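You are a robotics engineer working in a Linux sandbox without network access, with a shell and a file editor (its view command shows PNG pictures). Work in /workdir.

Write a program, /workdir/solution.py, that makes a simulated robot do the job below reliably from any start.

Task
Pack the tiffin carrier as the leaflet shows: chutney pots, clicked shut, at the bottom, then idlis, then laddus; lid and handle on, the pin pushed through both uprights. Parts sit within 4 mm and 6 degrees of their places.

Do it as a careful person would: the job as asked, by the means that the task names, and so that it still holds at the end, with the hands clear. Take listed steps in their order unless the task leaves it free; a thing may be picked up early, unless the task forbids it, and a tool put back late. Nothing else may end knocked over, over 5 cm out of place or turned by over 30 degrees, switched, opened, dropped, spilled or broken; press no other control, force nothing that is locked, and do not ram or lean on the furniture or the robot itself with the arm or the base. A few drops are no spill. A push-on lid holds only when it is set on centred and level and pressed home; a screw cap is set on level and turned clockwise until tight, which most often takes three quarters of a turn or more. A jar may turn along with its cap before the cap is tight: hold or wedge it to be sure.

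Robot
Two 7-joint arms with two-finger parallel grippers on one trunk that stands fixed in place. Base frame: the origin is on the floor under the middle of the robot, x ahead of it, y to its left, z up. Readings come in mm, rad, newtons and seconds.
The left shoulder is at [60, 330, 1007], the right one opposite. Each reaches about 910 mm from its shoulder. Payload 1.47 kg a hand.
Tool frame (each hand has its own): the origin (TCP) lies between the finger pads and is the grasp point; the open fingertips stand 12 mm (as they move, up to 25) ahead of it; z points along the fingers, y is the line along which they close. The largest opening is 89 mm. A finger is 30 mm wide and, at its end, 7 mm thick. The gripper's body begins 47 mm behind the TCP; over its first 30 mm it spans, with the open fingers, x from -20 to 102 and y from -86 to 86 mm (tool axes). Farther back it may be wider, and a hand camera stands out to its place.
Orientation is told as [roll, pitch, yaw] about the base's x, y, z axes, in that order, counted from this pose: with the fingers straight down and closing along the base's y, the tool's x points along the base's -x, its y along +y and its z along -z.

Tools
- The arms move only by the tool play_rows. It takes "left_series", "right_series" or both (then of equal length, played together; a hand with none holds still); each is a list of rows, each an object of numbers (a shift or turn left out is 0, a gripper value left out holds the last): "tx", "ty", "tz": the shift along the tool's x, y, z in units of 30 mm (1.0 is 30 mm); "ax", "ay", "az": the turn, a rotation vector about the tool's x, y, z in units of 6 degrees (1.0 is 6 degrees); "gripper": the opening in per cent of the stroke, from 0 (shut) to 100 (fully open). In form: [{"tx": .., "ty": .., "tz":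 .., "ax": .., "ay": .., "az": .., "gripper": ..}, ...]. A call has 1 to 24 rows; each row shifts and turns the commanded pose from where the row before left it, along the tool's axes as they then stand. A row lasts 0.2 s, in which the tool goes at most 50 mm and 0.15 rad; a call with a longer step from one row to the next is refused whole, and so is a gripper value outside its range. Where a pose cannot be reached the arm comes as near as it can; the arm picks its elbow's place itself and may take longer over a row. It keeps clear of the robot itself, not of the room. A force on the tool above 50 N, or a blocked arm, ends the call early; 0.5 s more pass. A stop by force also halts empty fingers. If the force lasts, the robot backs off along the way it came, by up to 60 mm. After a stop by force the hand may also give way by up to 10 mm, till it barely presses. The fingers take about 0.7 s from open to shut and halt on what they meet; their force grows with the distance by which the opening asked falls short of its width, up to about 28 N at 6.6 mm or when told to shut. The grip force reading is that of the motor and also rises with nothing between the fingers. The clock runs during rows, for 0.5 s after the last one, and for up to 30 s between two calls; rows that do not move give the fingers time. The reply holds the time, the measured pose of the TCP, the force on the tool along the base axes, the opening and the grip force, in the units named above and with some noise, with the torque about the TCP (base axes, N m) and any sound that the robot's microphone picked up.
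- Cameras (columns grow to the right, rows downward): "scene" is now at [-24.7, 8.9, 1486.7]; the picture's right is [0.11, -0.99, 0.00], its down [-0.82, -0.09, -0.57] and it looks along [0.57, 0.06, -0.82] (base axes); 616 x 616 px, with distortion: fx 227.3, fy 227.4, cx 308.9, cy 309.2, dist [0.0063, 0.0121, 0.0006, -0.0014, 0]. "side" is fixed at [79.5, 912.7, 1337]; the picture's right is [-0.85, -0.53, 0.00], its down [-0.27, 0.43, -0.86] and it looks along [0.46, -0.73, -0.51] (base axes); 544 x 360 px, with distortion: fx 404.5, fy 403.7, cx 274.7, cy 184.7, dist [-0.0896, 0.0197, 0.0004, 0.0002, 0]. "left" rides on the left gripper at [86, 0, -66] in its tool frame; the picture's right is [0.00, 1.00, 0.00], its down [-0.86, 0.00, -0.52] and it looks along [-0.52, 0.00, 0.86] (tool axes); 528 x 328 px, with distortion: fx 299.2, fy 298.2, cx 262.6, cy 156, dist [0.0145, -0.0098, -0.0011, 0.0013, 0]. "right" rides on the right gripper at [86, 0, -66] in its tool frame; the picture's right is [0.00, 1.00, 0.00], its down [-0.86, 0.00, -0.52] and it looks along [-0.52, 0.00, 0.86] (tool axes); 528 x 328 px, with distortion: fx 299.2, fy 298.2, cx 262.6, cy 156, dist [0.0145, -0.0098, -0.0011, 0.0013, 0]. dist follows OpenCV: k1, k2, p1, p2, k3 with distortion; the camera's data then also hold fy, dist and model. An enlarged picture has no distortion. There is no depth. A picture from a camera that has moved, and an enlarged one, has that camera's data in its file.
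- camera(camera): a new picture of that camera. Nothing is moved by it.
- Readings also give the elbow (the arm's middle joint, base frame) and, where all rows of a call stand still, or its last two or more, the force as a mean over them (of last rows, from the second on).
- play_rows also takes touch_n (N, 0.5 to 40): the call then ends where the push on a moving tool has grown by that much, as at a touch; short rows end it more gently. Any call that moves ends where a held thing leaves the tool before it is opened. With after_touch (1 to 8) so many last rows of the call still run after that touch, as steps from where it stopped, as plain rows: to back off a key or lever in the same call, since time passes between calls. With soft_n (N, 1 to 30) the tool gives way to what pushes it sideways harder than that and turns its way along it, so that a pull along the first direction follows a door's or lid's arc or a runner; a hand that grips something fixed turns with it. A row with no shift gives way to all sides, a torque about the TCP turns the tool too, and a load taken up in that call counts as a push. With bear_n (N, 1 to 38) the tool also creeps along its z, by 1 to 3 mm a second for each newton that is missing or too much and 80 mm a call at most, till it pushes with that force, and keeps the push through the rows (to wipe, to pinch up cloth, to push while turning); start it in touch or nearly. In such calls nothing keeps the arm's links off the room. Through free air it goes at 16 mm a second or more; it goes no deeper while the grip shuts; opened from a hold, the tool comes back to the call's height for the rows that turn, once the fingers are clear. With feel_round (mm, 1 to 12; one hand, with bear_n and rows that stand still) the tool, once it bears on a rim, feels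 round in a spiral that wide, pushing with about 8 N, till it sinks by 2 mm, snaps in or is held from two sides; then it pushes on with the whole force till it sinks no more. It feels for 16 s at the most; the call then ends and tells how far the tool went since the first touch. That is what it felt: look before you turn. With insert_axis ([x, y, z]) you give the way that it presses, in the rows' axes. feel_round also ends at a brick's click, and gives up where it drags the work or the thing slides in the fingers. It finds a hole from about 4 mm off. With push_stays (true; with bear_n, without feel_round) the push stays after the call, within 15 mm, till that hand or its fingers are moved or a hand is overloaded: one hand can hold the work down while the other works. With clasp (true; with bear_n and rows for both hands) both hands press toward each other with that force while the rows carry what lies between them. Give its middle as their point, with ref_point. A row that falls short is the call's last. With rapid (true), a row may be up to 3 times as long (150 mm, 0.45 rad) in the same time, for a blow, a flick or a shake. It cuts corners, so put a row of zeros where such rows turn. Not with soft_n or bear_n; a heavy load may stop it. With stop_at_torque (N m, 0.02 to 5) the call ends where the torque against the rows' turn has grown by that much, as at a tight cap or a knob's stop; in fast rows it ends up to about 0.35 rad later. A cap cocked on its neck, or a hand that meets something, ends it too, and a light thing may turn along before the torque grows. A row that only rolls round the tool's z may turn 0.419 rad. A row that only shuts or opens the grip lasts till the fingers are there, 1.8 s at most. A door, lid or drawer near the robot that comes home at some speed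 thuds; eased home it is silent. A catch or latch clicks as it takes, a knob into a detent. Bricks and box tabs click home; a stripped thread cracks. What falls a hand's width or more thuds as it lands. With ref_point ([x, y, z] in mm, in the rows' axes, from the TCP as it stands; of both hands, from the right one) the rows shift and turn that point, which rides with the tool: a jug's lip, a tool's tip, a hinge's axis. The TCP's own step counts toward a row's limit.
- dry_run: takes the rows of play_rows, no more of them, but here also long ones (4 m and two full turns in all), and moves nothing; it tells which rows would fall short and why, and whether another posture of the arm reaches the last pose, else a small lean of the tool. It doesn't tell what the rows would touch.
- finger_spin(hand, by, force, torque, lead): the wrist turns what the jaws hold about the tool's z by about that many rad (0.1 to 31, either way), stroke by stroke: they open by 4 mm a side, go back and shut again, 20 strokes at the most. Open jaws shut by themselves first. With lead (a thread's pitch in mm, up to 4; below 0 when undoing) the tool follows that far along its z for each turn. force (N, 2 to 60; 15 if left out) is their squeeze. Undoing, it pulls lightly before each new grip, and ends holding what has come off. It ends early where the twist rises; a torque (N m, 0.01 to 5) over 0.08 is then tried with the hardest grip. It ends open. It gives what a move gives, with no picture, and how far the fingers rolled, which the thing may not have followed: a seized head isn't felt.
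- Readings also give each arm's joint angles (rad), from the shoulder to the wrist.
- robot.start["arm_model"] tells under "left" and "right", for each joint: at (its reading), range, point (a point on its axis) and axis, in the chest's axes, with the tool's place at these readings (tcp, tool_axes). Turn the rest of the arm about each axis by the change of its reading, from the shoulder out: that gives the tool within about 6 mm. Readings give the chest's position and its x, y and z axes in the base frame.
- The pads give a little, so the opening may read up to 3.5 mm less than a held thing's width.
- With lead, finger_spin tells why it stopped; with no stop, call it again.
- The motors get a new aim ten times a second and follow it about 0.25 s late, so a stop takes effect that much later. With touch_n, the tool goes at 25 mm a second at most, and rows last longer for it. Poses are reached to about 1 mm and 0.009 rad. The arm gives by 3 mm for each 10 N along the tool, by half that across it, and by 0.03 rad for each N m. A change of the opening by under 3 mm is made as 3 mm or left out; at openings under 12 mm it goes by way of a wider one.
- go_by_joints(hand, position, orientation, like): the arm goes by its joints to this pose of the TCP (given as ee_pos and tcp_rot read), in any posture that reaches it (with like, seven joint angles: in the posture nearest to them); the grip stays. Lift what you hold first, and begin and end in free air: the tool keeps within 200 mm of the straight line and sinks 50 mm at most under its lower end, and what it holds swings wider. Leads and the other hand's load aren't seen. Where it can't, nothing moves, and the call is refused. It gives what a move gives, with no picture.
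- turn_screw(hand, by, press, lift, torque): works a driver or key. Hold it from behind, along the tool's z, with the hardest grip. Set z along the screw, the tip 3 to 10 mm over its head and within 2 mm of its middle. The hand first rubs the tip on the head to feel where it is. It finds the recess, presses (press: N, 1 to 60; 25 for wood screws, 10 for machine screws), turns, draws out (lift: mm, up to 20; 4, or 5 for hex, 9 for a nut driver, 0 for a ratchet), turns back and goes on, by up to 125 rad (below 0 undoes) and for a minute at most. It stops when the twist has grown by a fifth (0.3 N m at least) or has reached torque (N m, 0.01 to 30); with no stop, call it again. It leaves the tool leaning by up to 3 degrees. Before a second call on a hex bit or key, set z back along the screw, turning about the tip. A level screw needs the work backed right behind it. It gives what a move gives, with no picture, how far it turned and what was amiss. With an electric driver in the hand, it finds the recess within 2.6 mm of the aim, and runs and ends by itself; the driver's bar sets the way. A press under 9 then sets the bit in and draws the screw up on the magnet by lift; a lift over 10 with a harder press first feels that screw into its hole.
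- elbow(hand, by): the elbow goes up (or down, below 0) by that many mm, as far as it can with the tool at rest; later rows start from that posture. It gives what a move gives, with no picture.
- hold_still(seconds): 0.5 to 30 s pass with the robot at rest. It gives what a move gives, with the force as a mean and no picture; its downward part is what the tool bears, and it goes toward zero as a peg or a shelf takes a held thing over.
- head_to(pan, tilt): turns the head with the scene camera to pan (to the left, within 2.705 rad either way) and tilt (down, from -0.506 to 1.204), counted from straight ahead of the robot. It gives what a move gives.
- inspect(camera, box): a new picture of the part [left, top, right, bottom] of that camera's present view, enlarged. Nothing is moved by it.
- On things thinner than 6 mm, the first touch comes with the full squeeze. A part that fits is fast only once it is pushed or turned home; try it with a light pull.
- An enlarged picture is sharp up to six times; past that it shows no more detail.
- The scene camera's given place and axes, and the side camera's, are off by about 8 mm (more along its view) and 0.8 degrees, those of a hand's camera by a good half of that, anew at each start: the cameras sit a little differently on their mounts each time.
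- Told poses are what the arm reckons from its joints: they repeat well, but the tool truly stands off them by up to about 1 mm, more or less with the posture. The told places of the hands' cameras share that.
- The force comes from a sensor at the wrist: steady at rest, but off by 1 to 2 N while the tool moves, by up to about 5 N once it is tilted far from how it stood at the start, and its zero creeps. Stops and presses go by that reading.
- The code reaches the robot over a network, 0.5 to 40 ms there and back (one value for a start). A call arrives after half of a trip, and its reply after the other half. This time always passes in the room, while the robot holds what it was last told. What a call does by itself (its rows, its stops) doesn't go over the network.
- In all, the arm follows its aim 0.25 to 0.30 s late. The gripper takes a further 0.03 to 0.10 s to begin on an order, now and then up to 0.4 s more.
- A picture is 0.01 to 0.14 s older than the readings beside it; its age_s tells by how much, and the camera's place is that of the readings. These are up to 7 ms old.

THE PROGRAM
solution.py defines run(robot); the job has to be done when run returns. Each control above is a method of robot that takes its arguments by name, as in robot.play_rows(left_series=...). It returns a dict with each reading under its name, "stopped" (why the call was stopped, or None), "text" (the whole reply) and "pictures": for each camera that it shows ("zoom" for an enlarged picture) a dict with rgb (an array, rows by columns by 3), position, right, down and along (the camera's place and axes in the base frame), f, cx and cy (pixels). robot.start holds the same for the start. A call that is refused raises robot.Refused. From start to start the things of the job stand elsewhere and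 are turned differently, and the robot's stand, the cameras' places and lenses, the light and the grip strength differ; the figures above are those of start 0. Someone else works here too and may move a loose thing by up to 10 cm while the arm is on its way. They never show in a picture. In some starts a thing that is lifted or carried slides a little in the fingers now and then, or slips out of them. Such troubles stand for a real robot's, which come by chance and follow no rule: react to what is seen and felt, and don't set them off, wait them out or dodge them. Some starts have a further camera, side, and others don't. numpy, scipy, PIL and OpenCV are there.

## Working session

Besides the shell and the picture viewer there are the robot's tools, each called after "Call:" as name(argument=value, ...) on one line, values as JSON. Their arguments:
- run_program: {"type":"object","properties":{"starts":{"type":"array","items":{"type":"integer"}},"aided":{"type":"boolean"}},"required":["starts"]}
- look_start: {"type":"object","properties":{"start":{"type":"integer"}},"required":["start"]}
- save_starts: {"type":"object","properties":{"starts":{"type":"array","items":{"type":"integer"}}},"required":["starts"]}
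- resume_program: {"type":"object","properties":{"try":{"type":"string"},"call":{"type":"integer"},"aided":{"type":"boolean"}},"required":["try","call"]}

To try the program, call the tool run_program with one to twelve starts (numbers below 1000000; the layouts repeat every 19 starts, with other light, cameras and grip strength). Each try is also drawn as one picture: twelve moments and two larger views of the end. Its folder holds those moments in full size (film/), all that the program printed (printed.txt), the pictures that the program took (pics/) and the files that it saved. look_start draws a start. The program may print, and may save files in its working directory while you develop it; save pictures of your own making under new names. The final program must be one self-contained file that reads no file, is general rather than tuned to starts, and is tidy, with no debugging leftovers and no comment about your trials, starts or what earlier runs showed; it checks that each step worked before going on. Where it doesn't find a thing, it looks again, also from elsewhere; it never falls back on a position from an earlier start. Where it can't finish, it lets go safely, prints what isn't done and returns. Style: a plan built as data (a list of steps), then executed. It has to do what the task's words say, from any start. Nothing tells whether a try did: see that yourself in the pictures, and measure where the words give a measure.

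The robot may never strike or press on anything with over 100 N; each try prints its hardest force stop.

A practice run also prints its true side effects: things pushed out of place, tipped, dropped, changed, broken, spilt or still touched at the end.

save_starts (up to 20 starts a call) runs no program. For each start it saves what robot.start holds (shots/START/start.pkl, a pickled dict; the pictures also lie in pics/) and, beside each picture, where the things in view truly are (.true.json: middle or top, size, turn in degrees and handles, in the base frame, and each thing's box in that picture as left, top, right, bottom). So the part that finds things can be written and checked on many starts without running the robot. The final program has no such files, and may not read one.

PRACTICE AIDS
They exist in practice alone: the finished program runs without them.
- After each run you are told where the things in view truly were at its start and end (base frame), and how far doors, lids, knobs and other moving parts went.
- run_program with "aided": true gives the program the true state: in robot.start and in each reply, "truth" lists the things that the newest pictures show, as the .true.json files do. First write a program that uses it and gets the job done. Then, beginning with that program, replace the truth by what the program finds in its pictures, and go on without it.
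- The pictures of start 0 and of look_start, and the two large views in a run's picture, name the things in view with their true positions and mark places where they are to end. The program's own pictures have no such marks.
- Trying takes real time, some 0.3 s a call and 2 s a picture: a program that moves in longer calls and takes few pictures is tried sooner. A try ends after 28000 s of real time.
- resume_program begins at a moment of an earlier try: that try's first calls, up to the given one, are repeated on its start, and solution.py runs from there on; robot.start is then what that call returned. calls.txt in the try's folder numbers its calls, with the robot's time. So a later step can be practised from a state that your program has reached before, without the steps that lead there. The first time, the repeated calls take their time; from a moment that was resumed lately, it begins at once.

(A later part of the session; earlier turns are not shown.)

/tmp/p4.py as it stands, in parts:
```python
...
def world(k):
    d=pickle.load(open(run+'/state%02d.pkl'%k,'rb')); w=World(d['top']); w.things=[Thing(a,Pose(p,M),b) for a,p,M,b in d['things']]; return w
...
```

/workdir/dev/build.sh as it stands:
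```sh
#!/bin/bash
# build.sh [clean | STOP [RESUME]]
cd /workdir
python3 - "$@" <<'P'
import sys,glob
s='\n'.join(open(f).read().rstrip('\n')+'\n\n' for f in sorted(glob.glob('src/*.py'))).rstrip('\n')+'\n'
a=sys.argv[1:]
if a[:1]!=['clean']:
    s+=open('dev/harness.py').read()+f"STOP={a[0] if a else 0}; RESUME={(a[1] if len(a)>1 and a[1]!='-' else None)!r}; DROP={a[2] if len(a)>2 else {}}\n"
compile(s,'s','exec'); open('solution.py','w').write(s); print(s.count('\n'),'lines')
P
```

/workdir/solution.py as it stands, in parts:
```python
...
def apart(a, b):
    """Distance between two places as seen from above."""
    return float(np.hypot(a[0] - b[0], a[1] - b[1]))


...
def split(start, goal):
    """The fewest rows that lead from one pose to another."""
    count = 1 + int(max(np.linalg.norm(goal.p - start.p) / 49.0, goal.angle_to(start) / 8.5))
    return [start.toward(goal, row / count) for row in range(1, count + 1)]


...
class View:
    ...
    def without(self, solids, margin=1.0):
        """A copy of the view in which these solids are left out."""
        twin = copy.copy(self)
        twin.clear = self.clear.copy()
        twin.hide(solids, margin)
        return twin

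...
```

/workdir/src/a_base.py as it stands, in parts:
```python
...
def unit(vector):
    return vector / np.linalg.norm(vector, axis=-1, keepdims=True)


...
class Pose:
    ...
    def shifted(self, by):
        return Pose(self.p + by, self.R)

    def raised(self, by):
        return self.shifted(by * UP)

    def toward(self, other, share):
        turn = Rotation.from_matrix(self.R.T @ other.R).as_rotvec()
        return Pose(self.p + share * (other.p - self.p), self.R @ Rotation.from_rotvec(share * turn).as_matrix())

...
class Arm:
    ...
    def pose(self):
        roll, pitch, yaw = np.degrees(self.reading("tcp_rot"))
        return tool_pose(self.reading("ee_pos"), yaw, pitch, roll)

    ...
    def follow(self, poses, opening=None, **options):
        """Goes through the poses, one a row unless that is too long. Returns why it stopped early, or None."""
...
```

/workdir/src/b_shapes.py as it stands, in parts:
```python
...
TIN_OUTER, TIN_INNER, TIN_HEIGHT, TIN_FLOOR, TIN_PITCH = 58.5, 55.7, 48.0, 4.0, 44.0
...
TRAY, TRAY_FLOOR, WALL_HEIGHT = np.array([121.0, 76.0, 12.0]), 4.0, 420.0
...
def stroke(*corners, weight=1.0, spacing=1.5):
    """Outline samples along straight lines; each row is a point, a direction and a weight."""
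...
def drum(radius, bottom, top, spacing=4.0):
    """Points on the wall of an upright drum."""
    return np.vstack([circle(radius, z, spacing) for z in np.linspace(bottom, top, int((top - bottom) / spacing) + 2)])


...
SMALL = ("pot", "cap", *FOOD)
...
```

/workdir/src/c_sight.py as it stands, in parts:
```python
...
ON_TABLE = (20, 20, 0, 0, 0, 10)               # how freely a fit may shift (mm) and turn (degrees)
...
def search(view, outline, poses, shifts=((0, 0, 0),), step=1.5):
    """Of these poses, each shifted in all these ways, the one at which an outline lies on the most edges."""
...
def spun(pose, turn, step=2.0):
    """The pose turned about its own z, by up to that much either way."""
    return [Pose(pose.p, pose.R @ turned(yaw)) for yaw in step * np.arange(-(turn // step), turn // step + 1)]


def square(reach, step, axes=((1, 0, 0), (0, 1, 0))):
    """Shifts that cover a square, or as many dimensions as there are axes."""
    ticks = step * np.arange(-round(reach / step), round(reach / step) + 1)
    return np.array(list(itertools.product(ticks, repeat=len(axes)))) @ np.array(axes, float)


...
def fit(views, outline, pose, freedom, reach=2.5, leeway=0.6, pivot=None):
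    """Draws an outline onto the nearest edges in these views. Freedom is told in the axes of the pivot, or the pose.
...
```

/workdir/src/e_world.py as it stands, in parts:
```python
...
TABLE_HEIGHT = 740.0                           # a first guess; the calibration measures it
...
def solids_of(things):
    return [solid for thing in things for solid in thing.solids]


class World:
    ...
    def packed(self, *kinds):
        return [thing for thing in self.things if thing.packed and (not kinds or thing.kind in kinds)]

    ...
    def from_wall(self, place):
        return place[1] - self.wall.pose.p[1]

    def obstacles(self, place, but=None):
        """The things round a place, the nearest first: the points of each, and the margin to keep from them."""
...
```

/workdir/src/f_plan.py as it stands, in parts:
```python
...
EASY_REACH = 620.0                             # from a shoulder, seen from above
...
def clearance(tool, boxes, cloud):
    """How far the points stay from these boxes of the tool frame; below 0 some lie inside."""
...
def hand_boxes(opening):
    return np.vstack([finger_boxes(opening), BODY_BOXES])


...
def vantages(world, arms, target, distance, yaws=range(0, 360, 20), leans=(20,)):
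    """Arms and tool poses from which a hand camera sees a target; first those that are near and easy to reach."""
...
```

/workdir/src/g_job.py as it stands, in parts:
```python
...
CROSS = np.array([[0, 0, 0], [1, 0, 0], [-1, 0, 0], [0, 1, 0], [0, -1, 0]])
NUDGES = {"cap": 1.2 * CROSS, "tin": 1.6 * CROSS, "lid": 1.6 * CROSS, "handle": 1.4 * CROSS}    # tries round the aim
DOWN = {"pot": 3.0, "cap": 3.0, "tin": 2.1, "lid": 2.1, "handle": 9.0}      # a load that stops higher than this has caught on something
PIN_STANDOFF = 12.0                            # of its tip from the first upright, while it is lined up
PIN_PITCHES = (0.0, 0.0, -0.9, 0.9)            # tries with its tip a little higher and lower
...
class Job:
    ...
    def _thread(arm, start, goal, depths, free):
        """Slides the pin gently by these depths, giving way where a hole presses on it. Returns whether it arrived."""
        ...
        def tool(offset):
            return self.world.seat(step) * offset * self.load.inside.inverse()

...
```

```bash
cd /workdir; cat src/a_base.py
```

```text
"""Packs a tiffin carrier as its leaflet shows.

The head camera surveys the table, the hand cameras (calibrated on the table's speckle) measure
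each part, and a list of steps is carried out, each checked by sight and by touch.
Units are mm, degrees and newtons, in the robot's base frame unless something else is said.
"""
import collections
import contextlib
import copy
import functools
import itertools
from dataclasses import dataclass, field

import cv2
import numpy as np
from scipy.optimize import least_squares
from scipy.spatial.transform import Rotation


class Trouble(Exception):
    """A step did not go as it should."""


FAULTS = (Trouble, ValueError, IndexError, cv2.error)       # the others arise where a picture shows too little


# ---------------------------------------------------------------- geometry

UP = np.array([0.0, 0.0, 1.0])
FINGERS_DOWN = np.diag([-1.0, 1.0, -1.0])


def wrap(angle, period=360.0):
    return (angle + period / 2) % period - period / 2


def heading(angle):
    return np.array([np.cos(np.radians(angle)), np.sin(np.radians(angle)), 0.0])


def bearing(vector):
    return np.degrees(np.arctan2(vector[1], vector[0]))


def unit(vector):
    return vector / np.linalg.norm(vector, axis=-1, keepdims=True)


def apart(a, b):
    """Distance between two places as seen from above."""
    return float(np.hypot(a[0] - b[0], a[1] - b[1]))


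def turned(yaw=0.0, pitch=0.0, roll=0.0):
    return Rotation.from_euler("xyz", [roll, pitch, yaw], degrees=True).as_matrix()


@dataclass
class Pose:
    """A place p and axes R (columns). `a * b` chains poses, `a(points)` carries points over."""
    p: np.ndarray
    R: np.ndarray = field(default_factory=lambda: np.eye(3))

    def __post_init__(self):
        self.p = np.array(self.p, float)

    def __mul__(self, other):
        return Pose(self.p + self.R @ other.p, self.R @ other.R)

    def __call__(self, points):
        return self.p + np.asarray(points, float) @ self.R.T

    def inverse(self):
        back = np.linalg.inv(self.R)
        return Pose(-back @ self.p, back)

    def shifted(self, by):
        return Pose(self.p + by, self.R)

    def raised(self, by):
        return self.shifted(by * UP)

    def toward(self, other, share):
        turn = Rotation.from_matrix(self.R.T @ other.R).as_rotvec()
        return Pose(self.p + share * (other.p - self.p), self.R @ Rotation.from_rotvec(share * turn).as_matrix())

    def angle_to(self, other):
        return np.degrees(Rotation.from_matrix(self.R.T @ other.R).magnitude())

    @property
    def yaw(self):
        return bearing(self.R[:, 0])

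    @property
    def tilt(self):
        return np.degrees(np.arccos(min(1.0, abs(self.R[2, 2]))))


def standing(place, yaw=0.0):
    """Pose of a thing that stands upright."""
    return Pose(place, turned(yaw))


def tool_pose(place, yaw, lean=0.0, roll=0.0):
    """Fingers down and turned by yaw; a positive lean lifts the hand camera."""
    return Pose(place, turned(yaw, lean, roll) @ FINGERS_DOWN)


def tool_angles(pose):
    """Yaw, lean and roll of a tool pose."""
    return Rotation.from_matrix(pose.R @ FINGERS_DOWN).as_euler("xyz", degrees=True)[::-1]


# ---------------------------------------------------------------- the hand and the arm

STROKE = 88.9
GAZE = np.array([-0.517, 0.0, 0.856]) / np.hypot(0.517, 0.856)
LENS = Pose([86.25, 0.0, -65.5], np.column_stack([[0, 1, 0], np.cross(GAZE, [0, 1, 0]), GAZE]))   # in the tool frame
UPPER_ARM, FOREARM, FOREARM_CRANK = 297.7, 351.2, 12.75
WRIST_BACK, WRIST_SIDE, WRIST_BULGE = 247.0, 76.0, 115.0
ELBOW_OUT, ELBOW_IN = 75.0, 180.0              # how far it may stand outward of the shoulder, and how near the trunk's axis
ELBOW_BULGES = ((0.0, 125.0), (100.0, 62.0))   # balls along the elbow's axis that have to clear the wall: offset, radius
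LIFT = 55.0                                    # every grasp is entered and left by this much of straight way


def tip_ahead(opening):
    """How far the fingertips stand ahead of the TCP; the fingers swing on 55 mm links."""
    return np.sqrt(55.0 ** 2 - (opening / 2 - 9.0) ** 2) - 30.0


def viewpoint(target, distance, yaw, lean):
    """The tool pose whose camera looks at target from that distance."""
    pose = tool_pose(target, yaw, lean)
    return pose.shifted(-pose.R @ LENS([0, 0, distance]))


def per_cent(opening):
    return float(np.clip(100.0 * opening / STROKE, 0, 100))


def gently(rows):
    """The shares of a way at which its rows end, with shorter rows at the start and at the end."""
    count = max(1, int(np.ceil(rows)))
    steps = np.ones(count) if count < 2 else np.array([0.4, 0.8] + [1.0] * (count - 2) + [0.8, 0.4])
    return np.cumsum(steps) / steps.sum()


def split(start, goal):
    """The fewest rows that lead from one pose to another."""
    count = 1 + int(max(np.linalg.norm(goal.p - start.p) / 49.0, goal.angle_to(start) / 8.5))
    return [start.toward(goal, row / count) for row in range(1, count + 1)]


class Arm:
    """One arm: what it can reach, and its moves."""

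    def __init__(self, robot, readings, side):
        self.robot, self.readings, self.side = robot, readings, side
        model = robot.start["arm_model"][side]
        chest = Pose(readings["chest position"], np.array(readings["chest axes"]).T)
        self.joints = list(zip(model["at"], chest(model["point"]), unit(np.array(model["axis"]) @ chest.R.T)))
        self.tool, self.limits = chest * Pose(model["tcp"], np.array(model["tool_axes"]).T), np.array(model["range"])
        self.shoulder = chest(model["point"][1])
        self.sense = np.sign(model["axis"][6][2])
        self.aim = self.pose
        self.snapped = False                   # a snap has been heard since this was last reset
        self.ledge = np.array([-np.inf, 0.0])  # y and z of the top edge of the wall on the right, once it has been seen

    def reading(self, name):
        return np.array(self.readings[f"{self.side}_{name}"], float)

    @property
    def pose(self):
        roll, pitch, yaw = np.degrees(self.reading("tcp_rot"))
        return tool_pose(self.reading("ee_pos"), yaw, pitch, roll)

    @property
    def width(self):
        return float(self.reading("width"))

    @property
    def squeeze(self):
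        return float(self.reading("gripper_force"))

    def twist(self, pose):
        """The tool's yaw counted from the middle of the last joint's range."""
        return wrap(tool_angles(pose)[0] - bearing(pose.p - self.shoulder) - 180.0)

    def slack(self, pose, twist_limit=158.0):
        """How easily the arm reaches a pose with its elbow up: below 0 it does not."""
        z = pose.R[:, 2]
        hub = pose.p - WRIST_BACK * z - self.shoulder
        out = unit(hub * [1, 1, 0])
        ahead = unit(out - (out @ z) * z)
        wrist = hub - WRIST_SIDE * ahead
        span = np.linalg.norm(wrist)
        stretch = UPPER_ARM + FOREARM - span - 8.0
        fold = span - 175.0
        if min(stretch, fold) < 0:
            return min(stretch, fold)
        corner = np.arccos((span ** 2 + FOREARM ** 2 - UPPER_ARM ** 2) / (2 * span * FOREARM))
        slope = np.arcsin(wrist[2] / span) - corner - np.radians(FOREARM_CRANK)
        forearm = np.cos(slope) * out + np.sin(slope) * UP
        bend = np.degrees(np.arctan2(forearm @ ahead, forearm @ z))
        skew = np.degrees(np.arctan2(forearm @ np.cross(z, ahead), abs(forearm @ ahead) + 0.2))
        last = np.degrees(np.arctan2(pose.R[:, 0] @ np.cross(z, ahead), pose.R[:, 0] @ ahead))
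        return min(stretch, fold, 2 * (bend - 8.0), 2 * (45.0 - abs(skew)), 2 * (twist_limit - abs(last) - 0.5 * abs(skew)))

    def within_reach(self, pose):
        """The pose, drawn toward the shoulder as far as the arm's length demands."""
        inward = unit((self.shoulder - pose.p) * [1, 1, 0])
        drawn = (pose.shifted(by * inward) for by in range(0, 120, 3))
        return next((nearer for nearer in drawn if self.slack(nearer, np.inf) > 2.0), pose)

    def swung(self, pose, axis, angle):
        """The pose, turned about an axis through the shoulder."""
        turn = Rotation.from_rotvec(angle * axis, degrees=True).as_matrix()
        return Pose(self.shoulder, turn) * pose.shifted(-self.shoulder)

    def between(self, start, goal, speed, twist):
        """Rows along the straight way, gentle at both ends, that turn the last joint by that twist."""
        first, last = tool_angles(start), tool_angles(goal)
        swing = wrap(bearing(goal.p - self.shoulder) - bearing(start.p - self.shoulder))
        change = np.array([twist + swing, last[1] - first[1], last[2] - first[2]])
        rows = max(np.linalg.norm(goal.p - start.p) / (0.2 * speed), np.linalg.norm(change) / min(7.5, speed / 18.0))
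        return [tool_pose(start.p + s * (goal.p - start.p), *(first + s * change)) for s in gently(rows)]

    def route(self, *goals, speed=200.0):
        """Rows that lead from goal to goal in straight lines."""
        joint = self.sense * np.degrees(self.reading("joint angles")[6])
        rows, twist = [self.aim], joint + wrap(self.twist(self.aim) - joint)
        for goal in goals:
            change = self.twist(goal) - twist
            change = wrap(change) if abs(wrap(change)) < 15.0 else change
            rows += self.between(rows[-1], goal, speed, change)
            twist += change
        return rows[1:]

    def reachable_route(self, *goals):
        """Rows that lead from goal to goal, drawn toward the shoulder where the arm is too short for the straight way."""
        stops = [goal for before, goal in zip([self.aim, *goals], goals)
                 if np.linalg.norm(goal.p - before.p) > 1.0 or goal.angle_to(before) > 1.0]
        return [self.within_reach(row) for row in self.route(*stops)[:-1]] + [goals[-1]] * bool(stops)

    def call(self, control, **arguments):
        try:
            reply = getattr(self.robot, control)(**arguments)
        except self.robot.Refused as refusal:
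            raise Trouble(f"{control} was refused: {refusal}") from refusal
        self.readings.update(reply)
        self.snapped |= "snap" in reply["text"]
        return reply

    def play(self, rows, **options):
        return self.call("play_rows", **{f"{self.side}_series": rows}, **options)

    def follow(self, poses, opening=None, **options):
        """Goes through the poses, one a row unless that is too long. Returns why it stopped early, or None."""
        while poses:
            poses = [row for before, after in zip([self.aim] + poses, poses) for row in split(before, after)]
            batch, rows = poses[:24], []
            for before, after in zip([self.aim] + batch, batch):
                step = before.inverse() * after
                turn = Rotation.from_matrix(step.R).as_rotvec(degrees=True)
                values = map(float, [*(step.p / 30.0), *(turn / 6.0)])
                rows.append(dict(zip(("tx", "ty", "tz", "ax", "ay", "az"), values)))
            if opening is not None:
                rows[0]["gripper"], opening = per_cent(opening), None
            stopped = self.play(rows, **options)["stopped"]
            goal, now = batch[-1], self.pose
            off, askew = np.linalg.norm(now.p - goal.p), now.angle_to(goal)
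            self.aim = now if stopped or off > 2.0 or askew > 1.0 else goal.toward(now, 0.3)
            if stopped and "left the tool" in stopped and self.squeeze > 0.7 and self.width > 2.0:
                poses = poses[1 + int(np.argmin([np.linalg.norm(p.p - now.p) + 5 * p.angle_to(now) for p in batch])):]
            elif stopped or off > 8.0 or askew > 3.0:
                return stopped or "the arm fell short"
            else:
                poses = poses[24:]
        return None

    def drive(self, poses, opening=None):
        """A move that is expected to meet nothing."""
        stopped = self.follow(poses, opening)
        if stopped:
            raise Trouble(f"the {self.side} hand was stopped on its way: {stopped}")

    def go(self, *goals, speed=200.0, opening=None):
        self.drive(self.route(*goals, speed=speed), opening)

    def roam(self, *goals, opening=None):
        """Goes from goal to goal through free air, minding its reach and its elbow."""
        self.tuck(*goals, goals[-1].raised(-LIFT))
        self.drive(self.reachable_route(*goals) or [goals[-1]] * (opening is not None), opening)

    def settle(self, goal):
        """Goes to a pose nearby, as exactly as the arm can."""
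        for _ in range(2):
            if np.linalg.norm(self.aim.p - goal.p) > 0.6 or self.aim.angle_to(goal) > 0.3:
                self.go(goal, speed=60.0)

    def feel(self, goal, force=4.0, beyond=0.0, via=()):
        """Goes to a pose, and that far beyond it, till it touches. Returns how far short of it it stayed."""
        stretch = goal.p - [self.aim, *via][-1].p
        way = unit(stretch)
        near = goal.shifted(-way * min(5.0, 0.8 * np.linalg.norm(stretch)))
        last = [near.shifted(s * (goal.p + beyond * way - near.p)) for s in np.linspace(0, 1, 4 + int(beyond / 1.5))[1:]]
        stopped = self.follow(self.route(*via, near, speed=60.0) + last, touch_n=force)
        if stopped and "as much as was asked" not in stopped:
            raise Trouble(f"the {self.side} hand was stopped: {stopped}")
        return float((goal.p - self.pose.p) @ way)

    def strain(self, by, rows=2):
        """Shifts the commanded pose of a tool that bears on something."""
        step = self.aim.R.T @ by / (30.0 * rows)
        self.play([dict(zip(("tx", "ty", "tz"), map(float, step)))] * rows + [{}] * 2)

    def press(self, limit):
        """Bears straight down till something snaps, with about that force at most."""
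        start, free = self.pose.p[2], self.reading("force")
        downward = 0.5 * unit((self.shoulder - self.pose.p) * [1, 1, 0]) - UP      # a pushing arm spreads outward
        strained, force = np.zeros(3), np.zeros(3)
        while not self.snapped and force[2] < limit and start - self.pose.p[2] < 4.5 and strained[2] > -35.0:
            step = (5.0 if force[2] < 9.0 else 2.0) * downward + 0.5 * force * [1, 1, 0]
            self.strain(step)
            strained, force = strained + step, self.reading("force") - free
        self.strain(-strained - max(start - self.pose.p[2] - 1.0, 0.0) * UP, 5)
        self.aim = self.pose

    def swing_up(self, height):
        """Lifts the whole arm about its shoulder, and a little outward, till the tool is that high."""
        rows = [self.aim]
        while rows[-1].p[2] < height:
            across = unit(np.cross(rows[-1].p - self.shoulder, UP))
            outward = np.sign(self.shoulder[1]) * (len(rows) < 5) * UP
            rows.append(self.swung(rows[-1], across + outward, 1.5))
        self.drive(rows[1:])

    def chain(self, angles):
        """At these joint angles: the elbow's place, the tool's pose, and how each joint moves the tool (m, rad)."""
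        link, lines = Pose([0, 0, 0]), []
        for angle, (at, point, axis) in zip(angles, self.joints):
            lines.append((link(point), link.R @ axis))
            turn = Rotation.from_rotvec(axis * (angle - at)).as_matrix()
            link = link * Pose(point - turn @ point, turn)
        (points, axes), tool = np.moveaxis(lines, 1, 0), link * self.tool
        return points[3], tool, np.vstack([np.cross(axes, tool.p - points).T / 1000.0, axes.T])

    def solved(self, angles, pose):
        """The joint angles nearest to these that put the tool at a pose nearby, as the arm itself picks them."""
        for _ in range(2):
            _, tool, rates = self.chain(angles)
            miss = [*((pose.p - tool.p) / 1000.0), *Rotation.from_matrix(pose.R @ tool.R.T).as_rotvec()]
            angles = angles + np.clip(np.linalg.pinv(rates) @ miss, -0.3, 0.3)
        return angles

    def elbow_room(self, angles, rows):
        """The least room (mm) left to the elbow and the joints while the tool goes through the rows."""
        room = np.inf
        for row in rows:
            angles = self.solved(angles, row)
            elbow, _, rates = self.chain(angles)
            outward, to_wall = np.sign(self.shoulder[1]) * (elbow[1] - self.shoulder[1]), -np.sign(rates[4, 3]) * rates[3:, 3]
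            room = min(room, ELBOW_OUT - outward, apart(elbow, [0, 0]) - ELBOW_IN, 100.0 * (1.3 - abs(angles[2])),
                       300.0 * np.min([angles - self.limits[:, 0], self.limits[:, 1] - angles]) - 10.0,
                       *(np.linalg.norm(np.maximum((elbow + offset * to_wall)[1:] - self.ledge, 0)) - radius
                         for offset, radius in ELBOW_BULGES))
        return room

    def swivels(self):
        """Joint angles that leave the tool where it is, with the elbow swung further and further either way."""
        start = self.reading("joint angles")
        _, tool, rates = self.chain(start)
        for sense in (-1, 1):
            angles, idle = start, sense * np.linalg.svd(rates)[2][-1]
            for _ in range(14):
                angles = self.solved(angles + 0.12 * idle, tool)
                onward = np.linalg.svd(self.chain(angles)[2])[2][-1]
                idle = np.sign(onward @ idle) * onward
                yield angles

    def tuck(self, *goals):
        """Swings the elbow beforehand where it would run out of room on the way to these goals."""
        rows = [self.aim, *self.reachable_route(*goals)]
        room = self.elbow_room(self.reading("joint angles"), rows)
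        if room > 0 or max(self.elbow_room(angles, rows) for angles in self.swivels()) < room + 10.0:
            return
        self.go(self.within_reach(self.aim.raised(25.0)))
        rows = [self.aim, *self.reachable_route(*goals)]
        best = max(self.swivels(), key=lambda angles: self.elbow_room(angles, rows))
        with contextlib.suppress(Trouble):
            self.call("go_by_joints", hand=self.side, position=self.reading("ee_pos").tolist(),
                      orientation=self.reading("tcp_rot").tolist(), like=best.tolist())
        self.aim = self.pose

    def grip(self, opening, wait=0):
        self.play([{"gripper": per_cent(opening)}] + [{}] * wait)

    def rest(self):
        """Lets the arm come to rest. Returns the mean force on the tool."""
        self.call("hold_still", seconds=0.5)
        return self.reading("force")
```

```bash
cd /workdir; cp solution.py /tmp/before_wrap.py; cp -r src /tmp/src_old10; awk 'length>120 {print FILENAME":"FNR": "$0}' src/*.py
```

```text
src/a_base.py:121: ELBOW_OUT, ELBOW_IN = 75.0, 180.0              # how far it may stand outward of the shoulder, and how near the trunk's axis
src/a_base.py:122: ELBOW_BULGES = ((0.0, 125.0), (100.0, 62.0))   # balls along the elbow's axis that have to clear the wall: offset, radius
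src/a_base.py:207:         return min(stretch, fold, 2 * (bend - 8.0), 2 * (45.0 - abs(skew)), 2 * (twist_limit - abs(last) - 0.5 * abs(skew)))
src/a_base.py:240:         """Rows that lead from goal to goal, drawn toward the shoulder where the arm is too short for the straight way."""
src/a_base.py:306:         last = [near.shifted(s * (goal.p + beyond * way - near.p)) for s in np.linspace(0, 1, 4 + int(beyond / 1.5))[1:]]
src/a_base.py:362:             outward, to_wall = np.sign(self.shoulder[1]) * (elbow[1] - self.shoulder[1]), -np.sign(rates[4, 3]) * rates[3:, 3]
src/b_shapes.py:23:     return np.column_stack([corners[line] + share[:, None] * lines[line], unit(lines)[line], weight * (lengths / counts)[line]])
src/b_shapes.py:81:         rows += [stroke(a, a + edge, weight=weight) for a, edge, seen in zip(face, edges, side_seen) if seen or face_seen]
src/b_shapes.py:181:         return stroke(*[[x, side * y, 3.0] for x, side in ((x0, -1), (x1, -1), (x1, 1), (x0, 1), (x0, -1))], weight=weight)
src/b_shapes.py:239:     "tin": [np.vstack([drum(TIN_OUTER, 0, TIN_HEIGHT), *(circle(TIN_INNER, z, 1.3) for z in np.arange(8, TIN_HEIGHT + 1, 4))])]
src/b_shapes.py:299:         return np.vstack([np.column_stack([flat[:, 0], np.full(len(flat), y), flat[:, 1] + end - 30]) for y in (y0, y1)])
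src/c_sight.py:199:     pick = (np.arange(len(spots)), (peaks * (1 + 0.1 * np.log1p(here)) / (1 + (offsets[1:-1] / reach) ** 2 * 2)).argmax(1))
src/c_sight.py:231:             slopes = np.column_stack([np.sum((view.pixels(p(samples[:, :3])) - spots) * normals, 1) / 0.05 for p in probes])
src/d_scan.py:38:     "leaflet": Sign("pale", (16, LEAFLET[1]), 0, yaws=tuple(range(-30, 31, 3)), doubt=(10, 4), origin=(-16, 0, 0), sure=0.4),
src/d_scan.py:86:     over_table = cv2.fillConvexPoly(np.zeros(chart.shape, np.uint8), np.int32((top[:, :2] - chart.low) / chart.scale), 1)
src/d_scan.py:131:         pose, support, share = fit(views, outline, search(view, outline, spun(pose, turn), square(reach, step), step), ON_TABLE)
src/e_world.py:5: TABLE_STRIPS = [block([230, y0, TABLE_HEIGHT], [930, y1, TABLE_HEIGHT], 400) for y0, y1 in ((-660, -160), (-220, 300), (240, 760))]
src/e_world.py:113:         return [thing for thing in self.packed(*SMALL) if thing.pose.p[2] > self.tier.pose.p[2] and thing not in covered]
src/e_world.py:188:                                           and other.pose.p[2] > pose.p[2] - 2 and apart(other.pose.p, view.camera.p) < limit), 0.5)
src/e_world.py:216:         """Measures the frame by its uprights, as far as they are in view. Returns False if they are seen not to be there."""
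src/e_world.py:225:             pose = search(best_view(views, np.vstack(tops)), outline, turns, square(2.0, 1.0, (play * pose.R[:, :2]).T), 1.0)
src/e_world.py:238:         pose = search(best_view(views, handle.solids[0]), handle_outline, spun(handle.pose, turn, 1.0), square(2.0, 1.0), 1.0)
src/f_plan.py:48:     "pin": Grip(16, 0, 13, ((-5, 0, 180),), (0,), (0, -10, 10, -20, 20), (0, -10, 10, -20, 20), least=3.5, room=18, release=12),
src/f_plan.py:93:     return next((pose for pose in swings if world.from_wall(pose.p) > 380.0 or pose.p[2] > world.z + WALL_HEIGHT), swings[-1])
src/f_plan.py:164:     costs = np.maximum(stretch - EASY_REACH, 0) + 3 * np.maximum(30 - room, 0) + 0.1 * np.linalg.norm(places - thing.pose.p, axis=1)
src/f_plan.py:165:     return [standing(places[k], CARRIER_YAW).raised(14.0 * (thing.kind == "pin")) for k in np.argsort(costs) if room[k] > 8.0]
src/f_plan.py:178:     """An arm, and the poses between which its shut fingers draw the upper edge of a fallen handle's plate over; or None."""
src/f_plan.py:186:             cost = 40.0 / slack + sum(crowding(tool, hand_boxes(0), world.obstacles(tool.p, handle)) for tool in (start, low))
src/f_plan.py:199:     costs = sum(np.maximum(np.linalg.norm((places - arm.shoulder)[:, :2], axis=1) - EASY_REACH, 0) ** 2 / 50 for arm in arms)
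src/f_plan.py:220:             if cost < best[0] and min(clearance(tool, hand_boxes(30), c) for tool in tools[::3] for c in obstacles) > 8.0:
src/g_job.py:6: DOWN = {"pot": 3.0, "cap": 3.0, "tin": 2.1, "lid": 2.1, "handle": 9.0}      # a load that stops higher than this has caught on something
src/g_job.py:93:         middle = np.array([np.clip(front + 170.0, 430.0, 530.0) + 25.0 * ((self.tries[step] - 1) % 3), 60.0, TABLE_HEIGHT])
src/g_job.py:111:         for x, y in ((330, 120), (330, 450), (130, 450), (130, 120), (130, -100), (130, right + 220), (330, right + 220), (330, -100)):
src/g_job.py:113:                 for arm, pose in vantages(world, [self.arms[int(y < 0)]], [front + x, y, world.z], 380.0, leans=(20, 0))[:1]:
src/g_job.py:197:             if squeeze > (0.6 if arm.width - asked > 0.8 else 1.05):       # jaws that fall short by a millimetre press hard
src/g_job.py:272:         arm.follow([start.toward(goal, share).raised(short) for share in np.clip(np.arange(-4, 20) / 12, 0, 1)], bear_n=8.0)
src/g_job.py:282:         planner, action = (plan_toppling, self._topple) if thing.kind == "tipped handle" else (plan_tipping, self._transfer)
src/g_job.py:496:         if step.kind in SMALL or step not in self.placed or self.tries[step] > 2:      # a large part first gets another look
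src/g_job.py:524:         """Checks from the side that the pin has not tipped in the fingers, and measures from above how it lies in them."""
src/g_job.py:529:         pins = [Pose(tool.p, pin.R @ turned(pitch=pitch) @ pin.R.T) * pin.shifted(-tool.p) for pitch in np.arange(-12, 12.1, 0.75)]
src/g_job.py:582:         return not self._thread(arm, arm.aim, arm.aim.shifted(back * (0.1 + (start.p - arm.aim.p) @ back)), depths[::3], free)
```

```bash
cd /workdir; cat > /tmp/wrap.py <<'P'
import re
def rep(f,old,new):
    p='src/'+f; s=open(p).read(); assert s.count(old)==1,(f,old,s.count(old)); open(p,'w').write(s.replace(old,new))
def brk(f,head,tail,indent):
    rep(f,head+' '+tail,head+'\n'+' '*indent+tail)
rep('a_base.py',"# how far it may stand outward of the shoulder, and how near the trunk's axis","# at most outward of the shoulder, at least from the trunk's axis")
rep('a_base.py',"# balls along the elbow's axis that have to clear the wall: offset, radius","# balls on its axis that have to clear the wall: offset, radius")
brk('a_base.py',"2 * (45.0 - abs(skew)),","2 * (twist_limit",19)
rep('a_base.py',"drawn toward the shoulder where the arm is too short for the straight way.","drawn toward the shoulder where the straight way is out of reach.")
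brk('a_base.py',"last = [near.shifted(s * (goal.p + beyond * way - near.p))","for s in",16)
rep('a_base.py',"outward, to_wall = np.sign(self.shoulder[1]) * (elbow[1] - self.shoulder[1]), -np.sign(rates[4, 3]) * rates[3:, 3]","outward = np.sign(self.shoulder[1]) * (elbow[1] - self.shoulder[1])\n            to_wall = -np.sign(rates[4, 3]) * rates[3:, 3]")
brk('b_shapes.py',"lines[line], unit(lines)[line],","weight * (lengths",28)
brk('b_shapes.py',"rows += [stroke(a, a + edge, weight=weight)","for a, edge",17)
brk('b_shapes.py',"(x0, 1), (x0, -1))],","weight=weight)",22)
brk('b_shapes.py','"tin": [np.vstack([drum(TIN_OUTER, 0, TIN_HEIGHT),',"*(circle",23)
brk('b_shapes.py',"np.full(len(flat), y), flat[:, 1] + end - 30])","for y in",26)
rep('c_sight.py',"    pick = (np.arange(len(spots)), (peaks * (1 + 0.1 * np.log1p(here)) / (1 + (offsets[1:-1] / reach) ** 2 * 2)).argmax(1))","    merit = peaks * (1 + 0.1 * np.log1p(here)) / (1 + (offsets[1:-1] / reach) ** 2 * 2)\n    pick = (np.arange(len(spots)), merit.argmax(1))")
brk('c_sight.py',"* normals, 1) / 0.05","for p in probes",38)
brk('d_scan.py',"doubt=(10, 4),","origin=(-16",20)
rep('d_scan.py',"    over_table = cv2.fillConvexPoly(np.zeros(chart.shape, np.uint8), np.int32((top[:, :2] - chart.low) / chart.scale), 1)","    corners = np.int32((top[:, :2] - chart.low) / chart.scale)\n    over_table = cv2.fillConvexPoly(np.zeros(chart.shape, np.uint8), corners, 1)")
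rep('d_scan.py',"        pose, support, share = fit(views, outline, search(view, outline, spun(pose, turn), square(reach, step), step), ON_TABLE)","        pose = search(view, outline, spun(pose, turn), square(reach, step), step)\n        pose, support, share = fit(views, outline, pose, ON_TABLE)")
brk('e_world.py',"[930, y1, TABLE_HEIGHT], 400)","for y0, y1",16)
brk('e_world.py',"return [thing for thing in self.packed(*SMALL)","if thing.pose.p[2] > self.tier",16)
rep('e_world.py',"Measures the frame by its uprights, as far as they are in view. Returns False if they are seen not to be there.","Measures the frame by what is in view of its uprights. Returns False if they are seen not to be there.")
brk('e_world.py',"outline, turns,","square(2.0, 1.0, (play",26)
brk('e_world.py',"handle_outline, spun(handle.pose, turn, 1.0),","square(2.0",22)
brk('f_plan.py',"(0, -10, 10, -20, 20), (0, -10, 10, -20, 20),","least=3.5",16)
rep('f_plan.py',"    return next((pose for pose in swings if world.from_wall(pose.p) > 380.0 or pose.p[2] > world.z + WALL_HEIGHT), swings[-1])","    clear = (pose for pose in swings if world.from_wall(pose.p) > 380.0 or pose.p[2] > world.z + WALL_HEIGHT)\n    return next(clear, swings[-1])")
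rep('f_plan.py',"costs = np.maximum(stretch - EASY_REACH, 0) + 3 * np.maximum(30 - room, 0) + 0.1 * np.linalg.norm(places - thing.pose.p, axis=1)","costs = (np.maximum(stretch - EASY_REACH, 0) + 3 * np.maximum(30 - room, 0)\n             + 0.1 * np.linalg.norm(places - thing.pose.p, axis=1))")
brk('f_plan.py','.raised(14.0 * (thing.kind == "pin"))',"for k in",12)
rep('f_plan.py',"An arm, and the poses between which its shut fingers draw the upper edge of a fallen handle's plate over; or None.","An arm, and the poses between which its shut fingers draw a fallen handle's plate over by its edge; or None.")
brk('f_plan.py',"world.obstacles(tool.p, handle))","for tool in (start, low)",38)
brk('f_plan.py',"- EASY_REACH, 0) ** 2 / 50","for arm in arms",16)
brk('f_plan.py',"min(clearance(tool, hand_boxes(30), c)","for tool in tools",38)
rep('g_job.py','''NUDGES = {"cap": 1.2 * CROSS, "tin": 1.6 * CROSS, "lid": 1.6 * CROSS, "handle": 1.4 * CROSS}    # tries round the aim
DOWN = {"pot": 3.0, "cap": 3.0, "tin": 2.1, "lid": 2.1, "handle": 9.0}      # a load that stops higher than this has caught on something
''','''NUDGES = {"cap": 1.2 * CROSS, "tin": 1.6 * CROSS, "lid": 1.6 * CROSS, "handle": 1.4 * CROSS}    # tries round the aim
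DOWN = {"pot": 3.0, "cap": 3.0, "tin": 2.1, "lid": 2.1, "handle": 9.0}      # a load that stops higher has caught
''')
rep('g_job.py',"        middle = np.array([np.clip(front + 170.0, 430.0, 530.0) + 25.0 * ((self.tries[step] - 1) % 3), 60.0, TABLE_HEIGHT])","        ahead = np.clip(front + 170.0, 430.0, 530.0) + 25.0 * ((self.tries[step] - 1) % 3)\n        middle = np.array([ahead, 60.0, TABLE_HEIGHT])")
brk('g_job.py',"(130, 120), (130, -100),","(130, right + 220)",21)
rep('g_job.py',"                for arm, pose in vantages(world, [self.arms[int(y < 0)]], [front + x, y, world.z], 380.0, leans=(20, 0))[:1]:","                choice = vantages(world, [self.arms[int(y < 0)]], [front + x, y, world.z], 380.0, leans=(20, 0))\n                for arm, pose in choice[:1]:")
rep('g_job.py',"1.05):       # jaws that fall short by a millimetre press hard","1.05):       # a millimetre too far, the jaws press hard")
rep('g_job.py',"        arm.follow([start.toward(goal, share).raised(short) for share in np.clip(np.arange(-4, 20) / 12, 0, 1)], bear_n=8.0)","        shares = np.clip(np.arange(-4, 20) / 12, 0, 1)\n        arm.follow([start.toward(goal, share).raised(short) for share in shares], bear_n=8.0)")
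rep('g_job.py','''        planner, action = (plan_toppling, self._topple) if thing.kind == "tipped handle" else (plan_tipping, self._transfer)''','''        on_its_edge = thing.kind == "tipped handle"
        planner, action = (plan_toppling, self._topple) if on_its_edge else (plan_tipping, self._transfer)''')
rep('g_job.py',"> 2:      # a large part first gets another look","> 2:     # a large part gets a second look")
rep('g_job.py',"Checks from the side that the pin has not tipped in the fingers, and measures from above how it lies in them.","Checks from the side that the pin has not tipped in the fingers, and measures from above how it lies.")
brk('g_job.py',"@ pin.R.T) * pin.shifted(-tool.p)","for pitch in",16)
rep('g_job.py',"        return not self._thread(arm, arm.aim, arm.aim.shifted(back * (0.1 + (start.p - arm.aim.p) @ back)), depths[::3], free)","        drawn = arm.aim.shifted(back * (0.1 + (start.p - arm.aim.p) @ back))\n        return not self._thread(arm, arm.aim, drawn, depths[::3], free)")
P
python3 /tmp/wrap.py; sed -n 180,196p src/e_world.py; sed -n 82,92p src/d_scan.py; grep -n "merit\|corners" src/c_sight.py src/d_scan.py; awk 'length>120 {print FILENAME":"FNR": "$0}' src/*.py
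```

```text
        if thing.kind == "cap" and thing.packed and (pot := self.pot_at(pose)).shut:
            pot.pose = standing([*pose.p[:2], pot.pose.p[2]])
        thing.pose = pose

    def find(self, view, thing, reach=8.0, turn=6.0, needed=0.3):
        """Measures a thing near where it was, or, with no reach, anywhere in its tin. Returns whether it was seen."""
        pose = thing.pose if reach else Pose([*self.tier.pose.p[:2], thing.pose.p[2]], thing.pose.R)
        if thing.packed and thing.kind in SMALL:
            limit = apart(pose.p, view.camera.p) + 10.0 if reach else np.inf
            view = view.without(solids_of(other for other in self.contents if other is not thing
                                          and other.pose.p[2] > pose.p[2] - 2 and apart(other.pose.p, view.camera.p) < limit), 0.5)
            view.confine(self.tier.pose(circle(TIN_INNER - 1.0, TIN_HEIGHT)))
            view.by_hue = thing.kind != "cap"
        pose, sureness = locate([view], thing.kind, pose, reach or 36.0, turn)
        seen = sureness > max(needed, 0.6 * SIGNS[thing.kind].sure)
        if seen:
            self.note(thing, pose)
        flat = np.abs(cells @ turned(yaw)[:2, :2])
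        outside = (np.linalg.norm(flat, axis=-1, keepdims=True) if len(sign.half_size) == 1 else flat) - sign.half_size
        inner, outer = (cv2.filter2D(found, -1, kernel) / np.maximum(cv2.filter2D(seen, -1, kernel), 0.6 * kernel.sum())
                        for kernel in (np.float32(outside.max(-1) < 0), np.float32(np.abs(outside.max(-1) - 7) < 5)))
        scores.append(inner - 0.7 * outer)
    corners = np.int32((top[:, :2] - chart.low) / chart.scale)
    over_table = cv2.fillConvexPoly(np.zeros(chart.shape, np.uint8), corners, 1)
    away_from_ends = cv2.erode(over_table, np.ones((1 + 2 * int(sign.height / chart.scale), 1)))
    best, poses = np.max(scores, 0) * away_from_ends, []
    while len(poses) < most and best.max() > 0.2:
        row, column = np.unravel_index(best.argmax(), best.shape)
src/c_sight.py:199:    merit = peaks * (1 + 0.1 * np.log1p(here)) / (1 + (offsets[1:-1] / reach) ** 2 * 2)
src/c_sight.py:200:    pick = (np.arange(len(spots)), merit.argmax(1))
src/d_scan.py:64:    """The corners of the table's top, as far as the views show it."""
src/d_scan.py:87:    corners = np.int32((top[:, :2] - chart.low) / chart.scale)
src/d_scan.py:88:    over_table = cv2.fillConvexPoly(np.zeros(chart.shape, np.uint8), corners, 1)
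src/e_world.py:190:                                           and other.pose.p[2] > pose.p[2] - 2 and apart(other.pose.p, view.camera.p) < limit), 0.5)
```

```bash
cd /workdir; python3 - <<'P'
p='src/e_world.py'; s=open(p).read()
old='''            view = view.without(solids_of(other for other in self.contents if other is not thing
                                          and other.pose.p[2] > pose.p[2] - 2 and apart(other.pose.p, view.camera.p) < limit), 0.5)
'''
new='''            in_front = [other for other in self.contents if other is not thing
                        and other.pose.p[2] > pose.p[2] - 2 and apart(other.pose.p, view.camera.p) < limit]
            view = view.without(solids_of(in_front), 0.5)
'''
assert old in s; open(p,'w').write(s.replace(old,new))
P
dev/build.sh clean; python3 - <<'P'
import ast,difflib
a=ast.unparse(ast.parse(open('/tmp/before_wrap.py').read())).split('\n'); b=ast.unparse(ast.parse(open('/workdir/solution.py').read())).split('\n')
print('\n'.join(l[:210] for l in difflib.unified_diff(a,b,n=0,lineterm='') if not l.startswith('@@')))
P
awk 'length>120' solution.py | wc -l; grep -n "def solids_of" -A4 src/*.py
```

```text
2480 lines
--- 
+++ 
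-        """Rows that lead from goal to goal, drawn toward the shoulder where the arm is too short for the straight way."""
+        """Rows that lead from goal to goal, drawn toward the shoulder where the straight way is out of reach."""
-            outward, to_wall = (np.sign(self.shoulder[1]) * (elbow[1] - self.shoulder[1]), -np.sign(rates[4, 3]) * rates[3:, 3])
+            outward = np.sign(self.shoulder[1]) * (elbow[1] - self.shoulder[1])
+            to_wall = -np.sign(rates[4, 3]) * rates[3:, 3]
-    pick = (np.arange(len(spots)), (peaks * (1 + 0.1 * np.log1p(here)) / (1 + (offsets[1:-1] / reach) ** 2 * 2)).argmax(1))
+    merit = peaks * (1 + 0.1 * np.log1p(here)) / (1 + (offsets[1:-1] / reach) ** 2 * 2)
+    pick = (np.arange(len(spots)), merit.argmax(1))
-    over_table = cv2.fillConvexPoly(np.zeros(chart.shape, np.uint8), np.int32((top[:, :2] - chart.low) / chart.scale), 1)
+    corners = np.int32((top[:, :2] - chart.low) / chart.scale)
+    over_table = cv2.fillConvexPoly(np.zeros(chart.shape, np.uint8), corners, 1)
-        pose, support, share = fit(views, outline, search(view, outline, spun(pose, turn), square(reach, step), step), ON_TABLE)
+        pose = search(view, outline, spun(pose, turn), square(reach, step), step)
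+        pose, support, share = fit(views, outline, pose, ON_TABLE)
-            view = view.without(solids_of((other for other in self.contents if other is not thing and other.pose.p[2] > pose.p[2] - 2 and (apart(other.pose.p, view.camera.p) < limit))), 0.5)
+            in_front = [other for other in self.contents if other is not thing and other.pose.p[2] > pose.p[2] - 2 and (apart(other.pose.p, view.camera.p) < limit)]
+            view = view.without(solids_of(in_front), 0.5)
-        """Measures the frame by its uprights, as far as they are in view. Returns False if they are seen not to be there."""
+        """Measures the frame by what is in view of its uprights. Returns False if they are seen not to be there."""
-    return next((pose for pose in swings if world.from_wall(pose.p) > 380.0 or pose.p[2] > world.z + WALL_HEIGHT), swings[-1])
+    clear = (pose for pose in swings if world.from_wall(pose.p) > 380.0 or pose.p[2] > world.z + WALL_HEIGHT)
+    return next(clear, swings[-1])
-    """An arm, and the poses between which its shut fingers draw the upper edge of a fallen handle's plate over; or None."""
+    """An arm, and the poses between which its shut fingers draw a fallen handle's plate over by its edge; or None."""
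-        middle = np.array([np.clip(front + 170.0, 430.0, 530.0) + 25.0 * ((self.tries[step] - 1) % 3), 60.0, TABLE_HEIGHT])
+        ahead = np.clip(front + 170.0, 430.0, 530.0) + 25.0 * ((self.tries[step] - 1) % 3)
+        middle = np.array([ahead, 60.0, TABLE_HEIGHT])
-                for arm, pose in vantages(world, [self.arms[int(y < 0)]], [front + x, y, world.z], 380.0, leans=(20, 0))[:1]:
+                choice = vantages(world, [self.arms[int(y < 0)]], [front + x, y, world.z], 380.0, leans=(20, 0))
+                for arm, pose in choice[:1]:
-        arm.follow([start.toward(goal, share).raised(short) for share in np.clip(np.arange(-4, 20) / 12, 0, 1)], bear_n=8.0)
+        shares = np.clip(np.arange(-4, 20) / 12, 0, 1)
+        arm.follow([start.toward(goal, share).raised(short) for share in shares], bear_n=8.0)
-        planner, action = (plan_toppling, self._topple) if thing.kind == 'tipped handle' else (plan_tipping, self._transfer)
+        on_its_edge = thing.kind == 'tipped handle'
+        planner, action = (plan_toppling, self._topple) if on_its_edge else (plan_tipping, self._transfer)
-        """Checks from the side that the pin has not tipped in the fingers, and measures from above how it lies in them."""
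+        """Checks from the side that the pin has not tipped in the fingers, and measures from above how it lies."""
-        return not self._thread(arm, arm.aim, arm.aim.shifted(back * (0.1 + (start.p - arm.aim.p) @ back)), depths[::3], free)
+        drawn = arm.aim.shifted(back * (0.1 + (start.p - arm.aim.p) @ back))
+        return not self._thread(arm, arm.aim, drawn, depths[::3], free)
0
src/e_world.py:77:def solids_of(things):
src/e_world.py-78-    return [solid for thing in things for solid in thing.solids]
src/e_world.py-79-
src/e_world.py-80-
src/e_world.py-81-class World:
```

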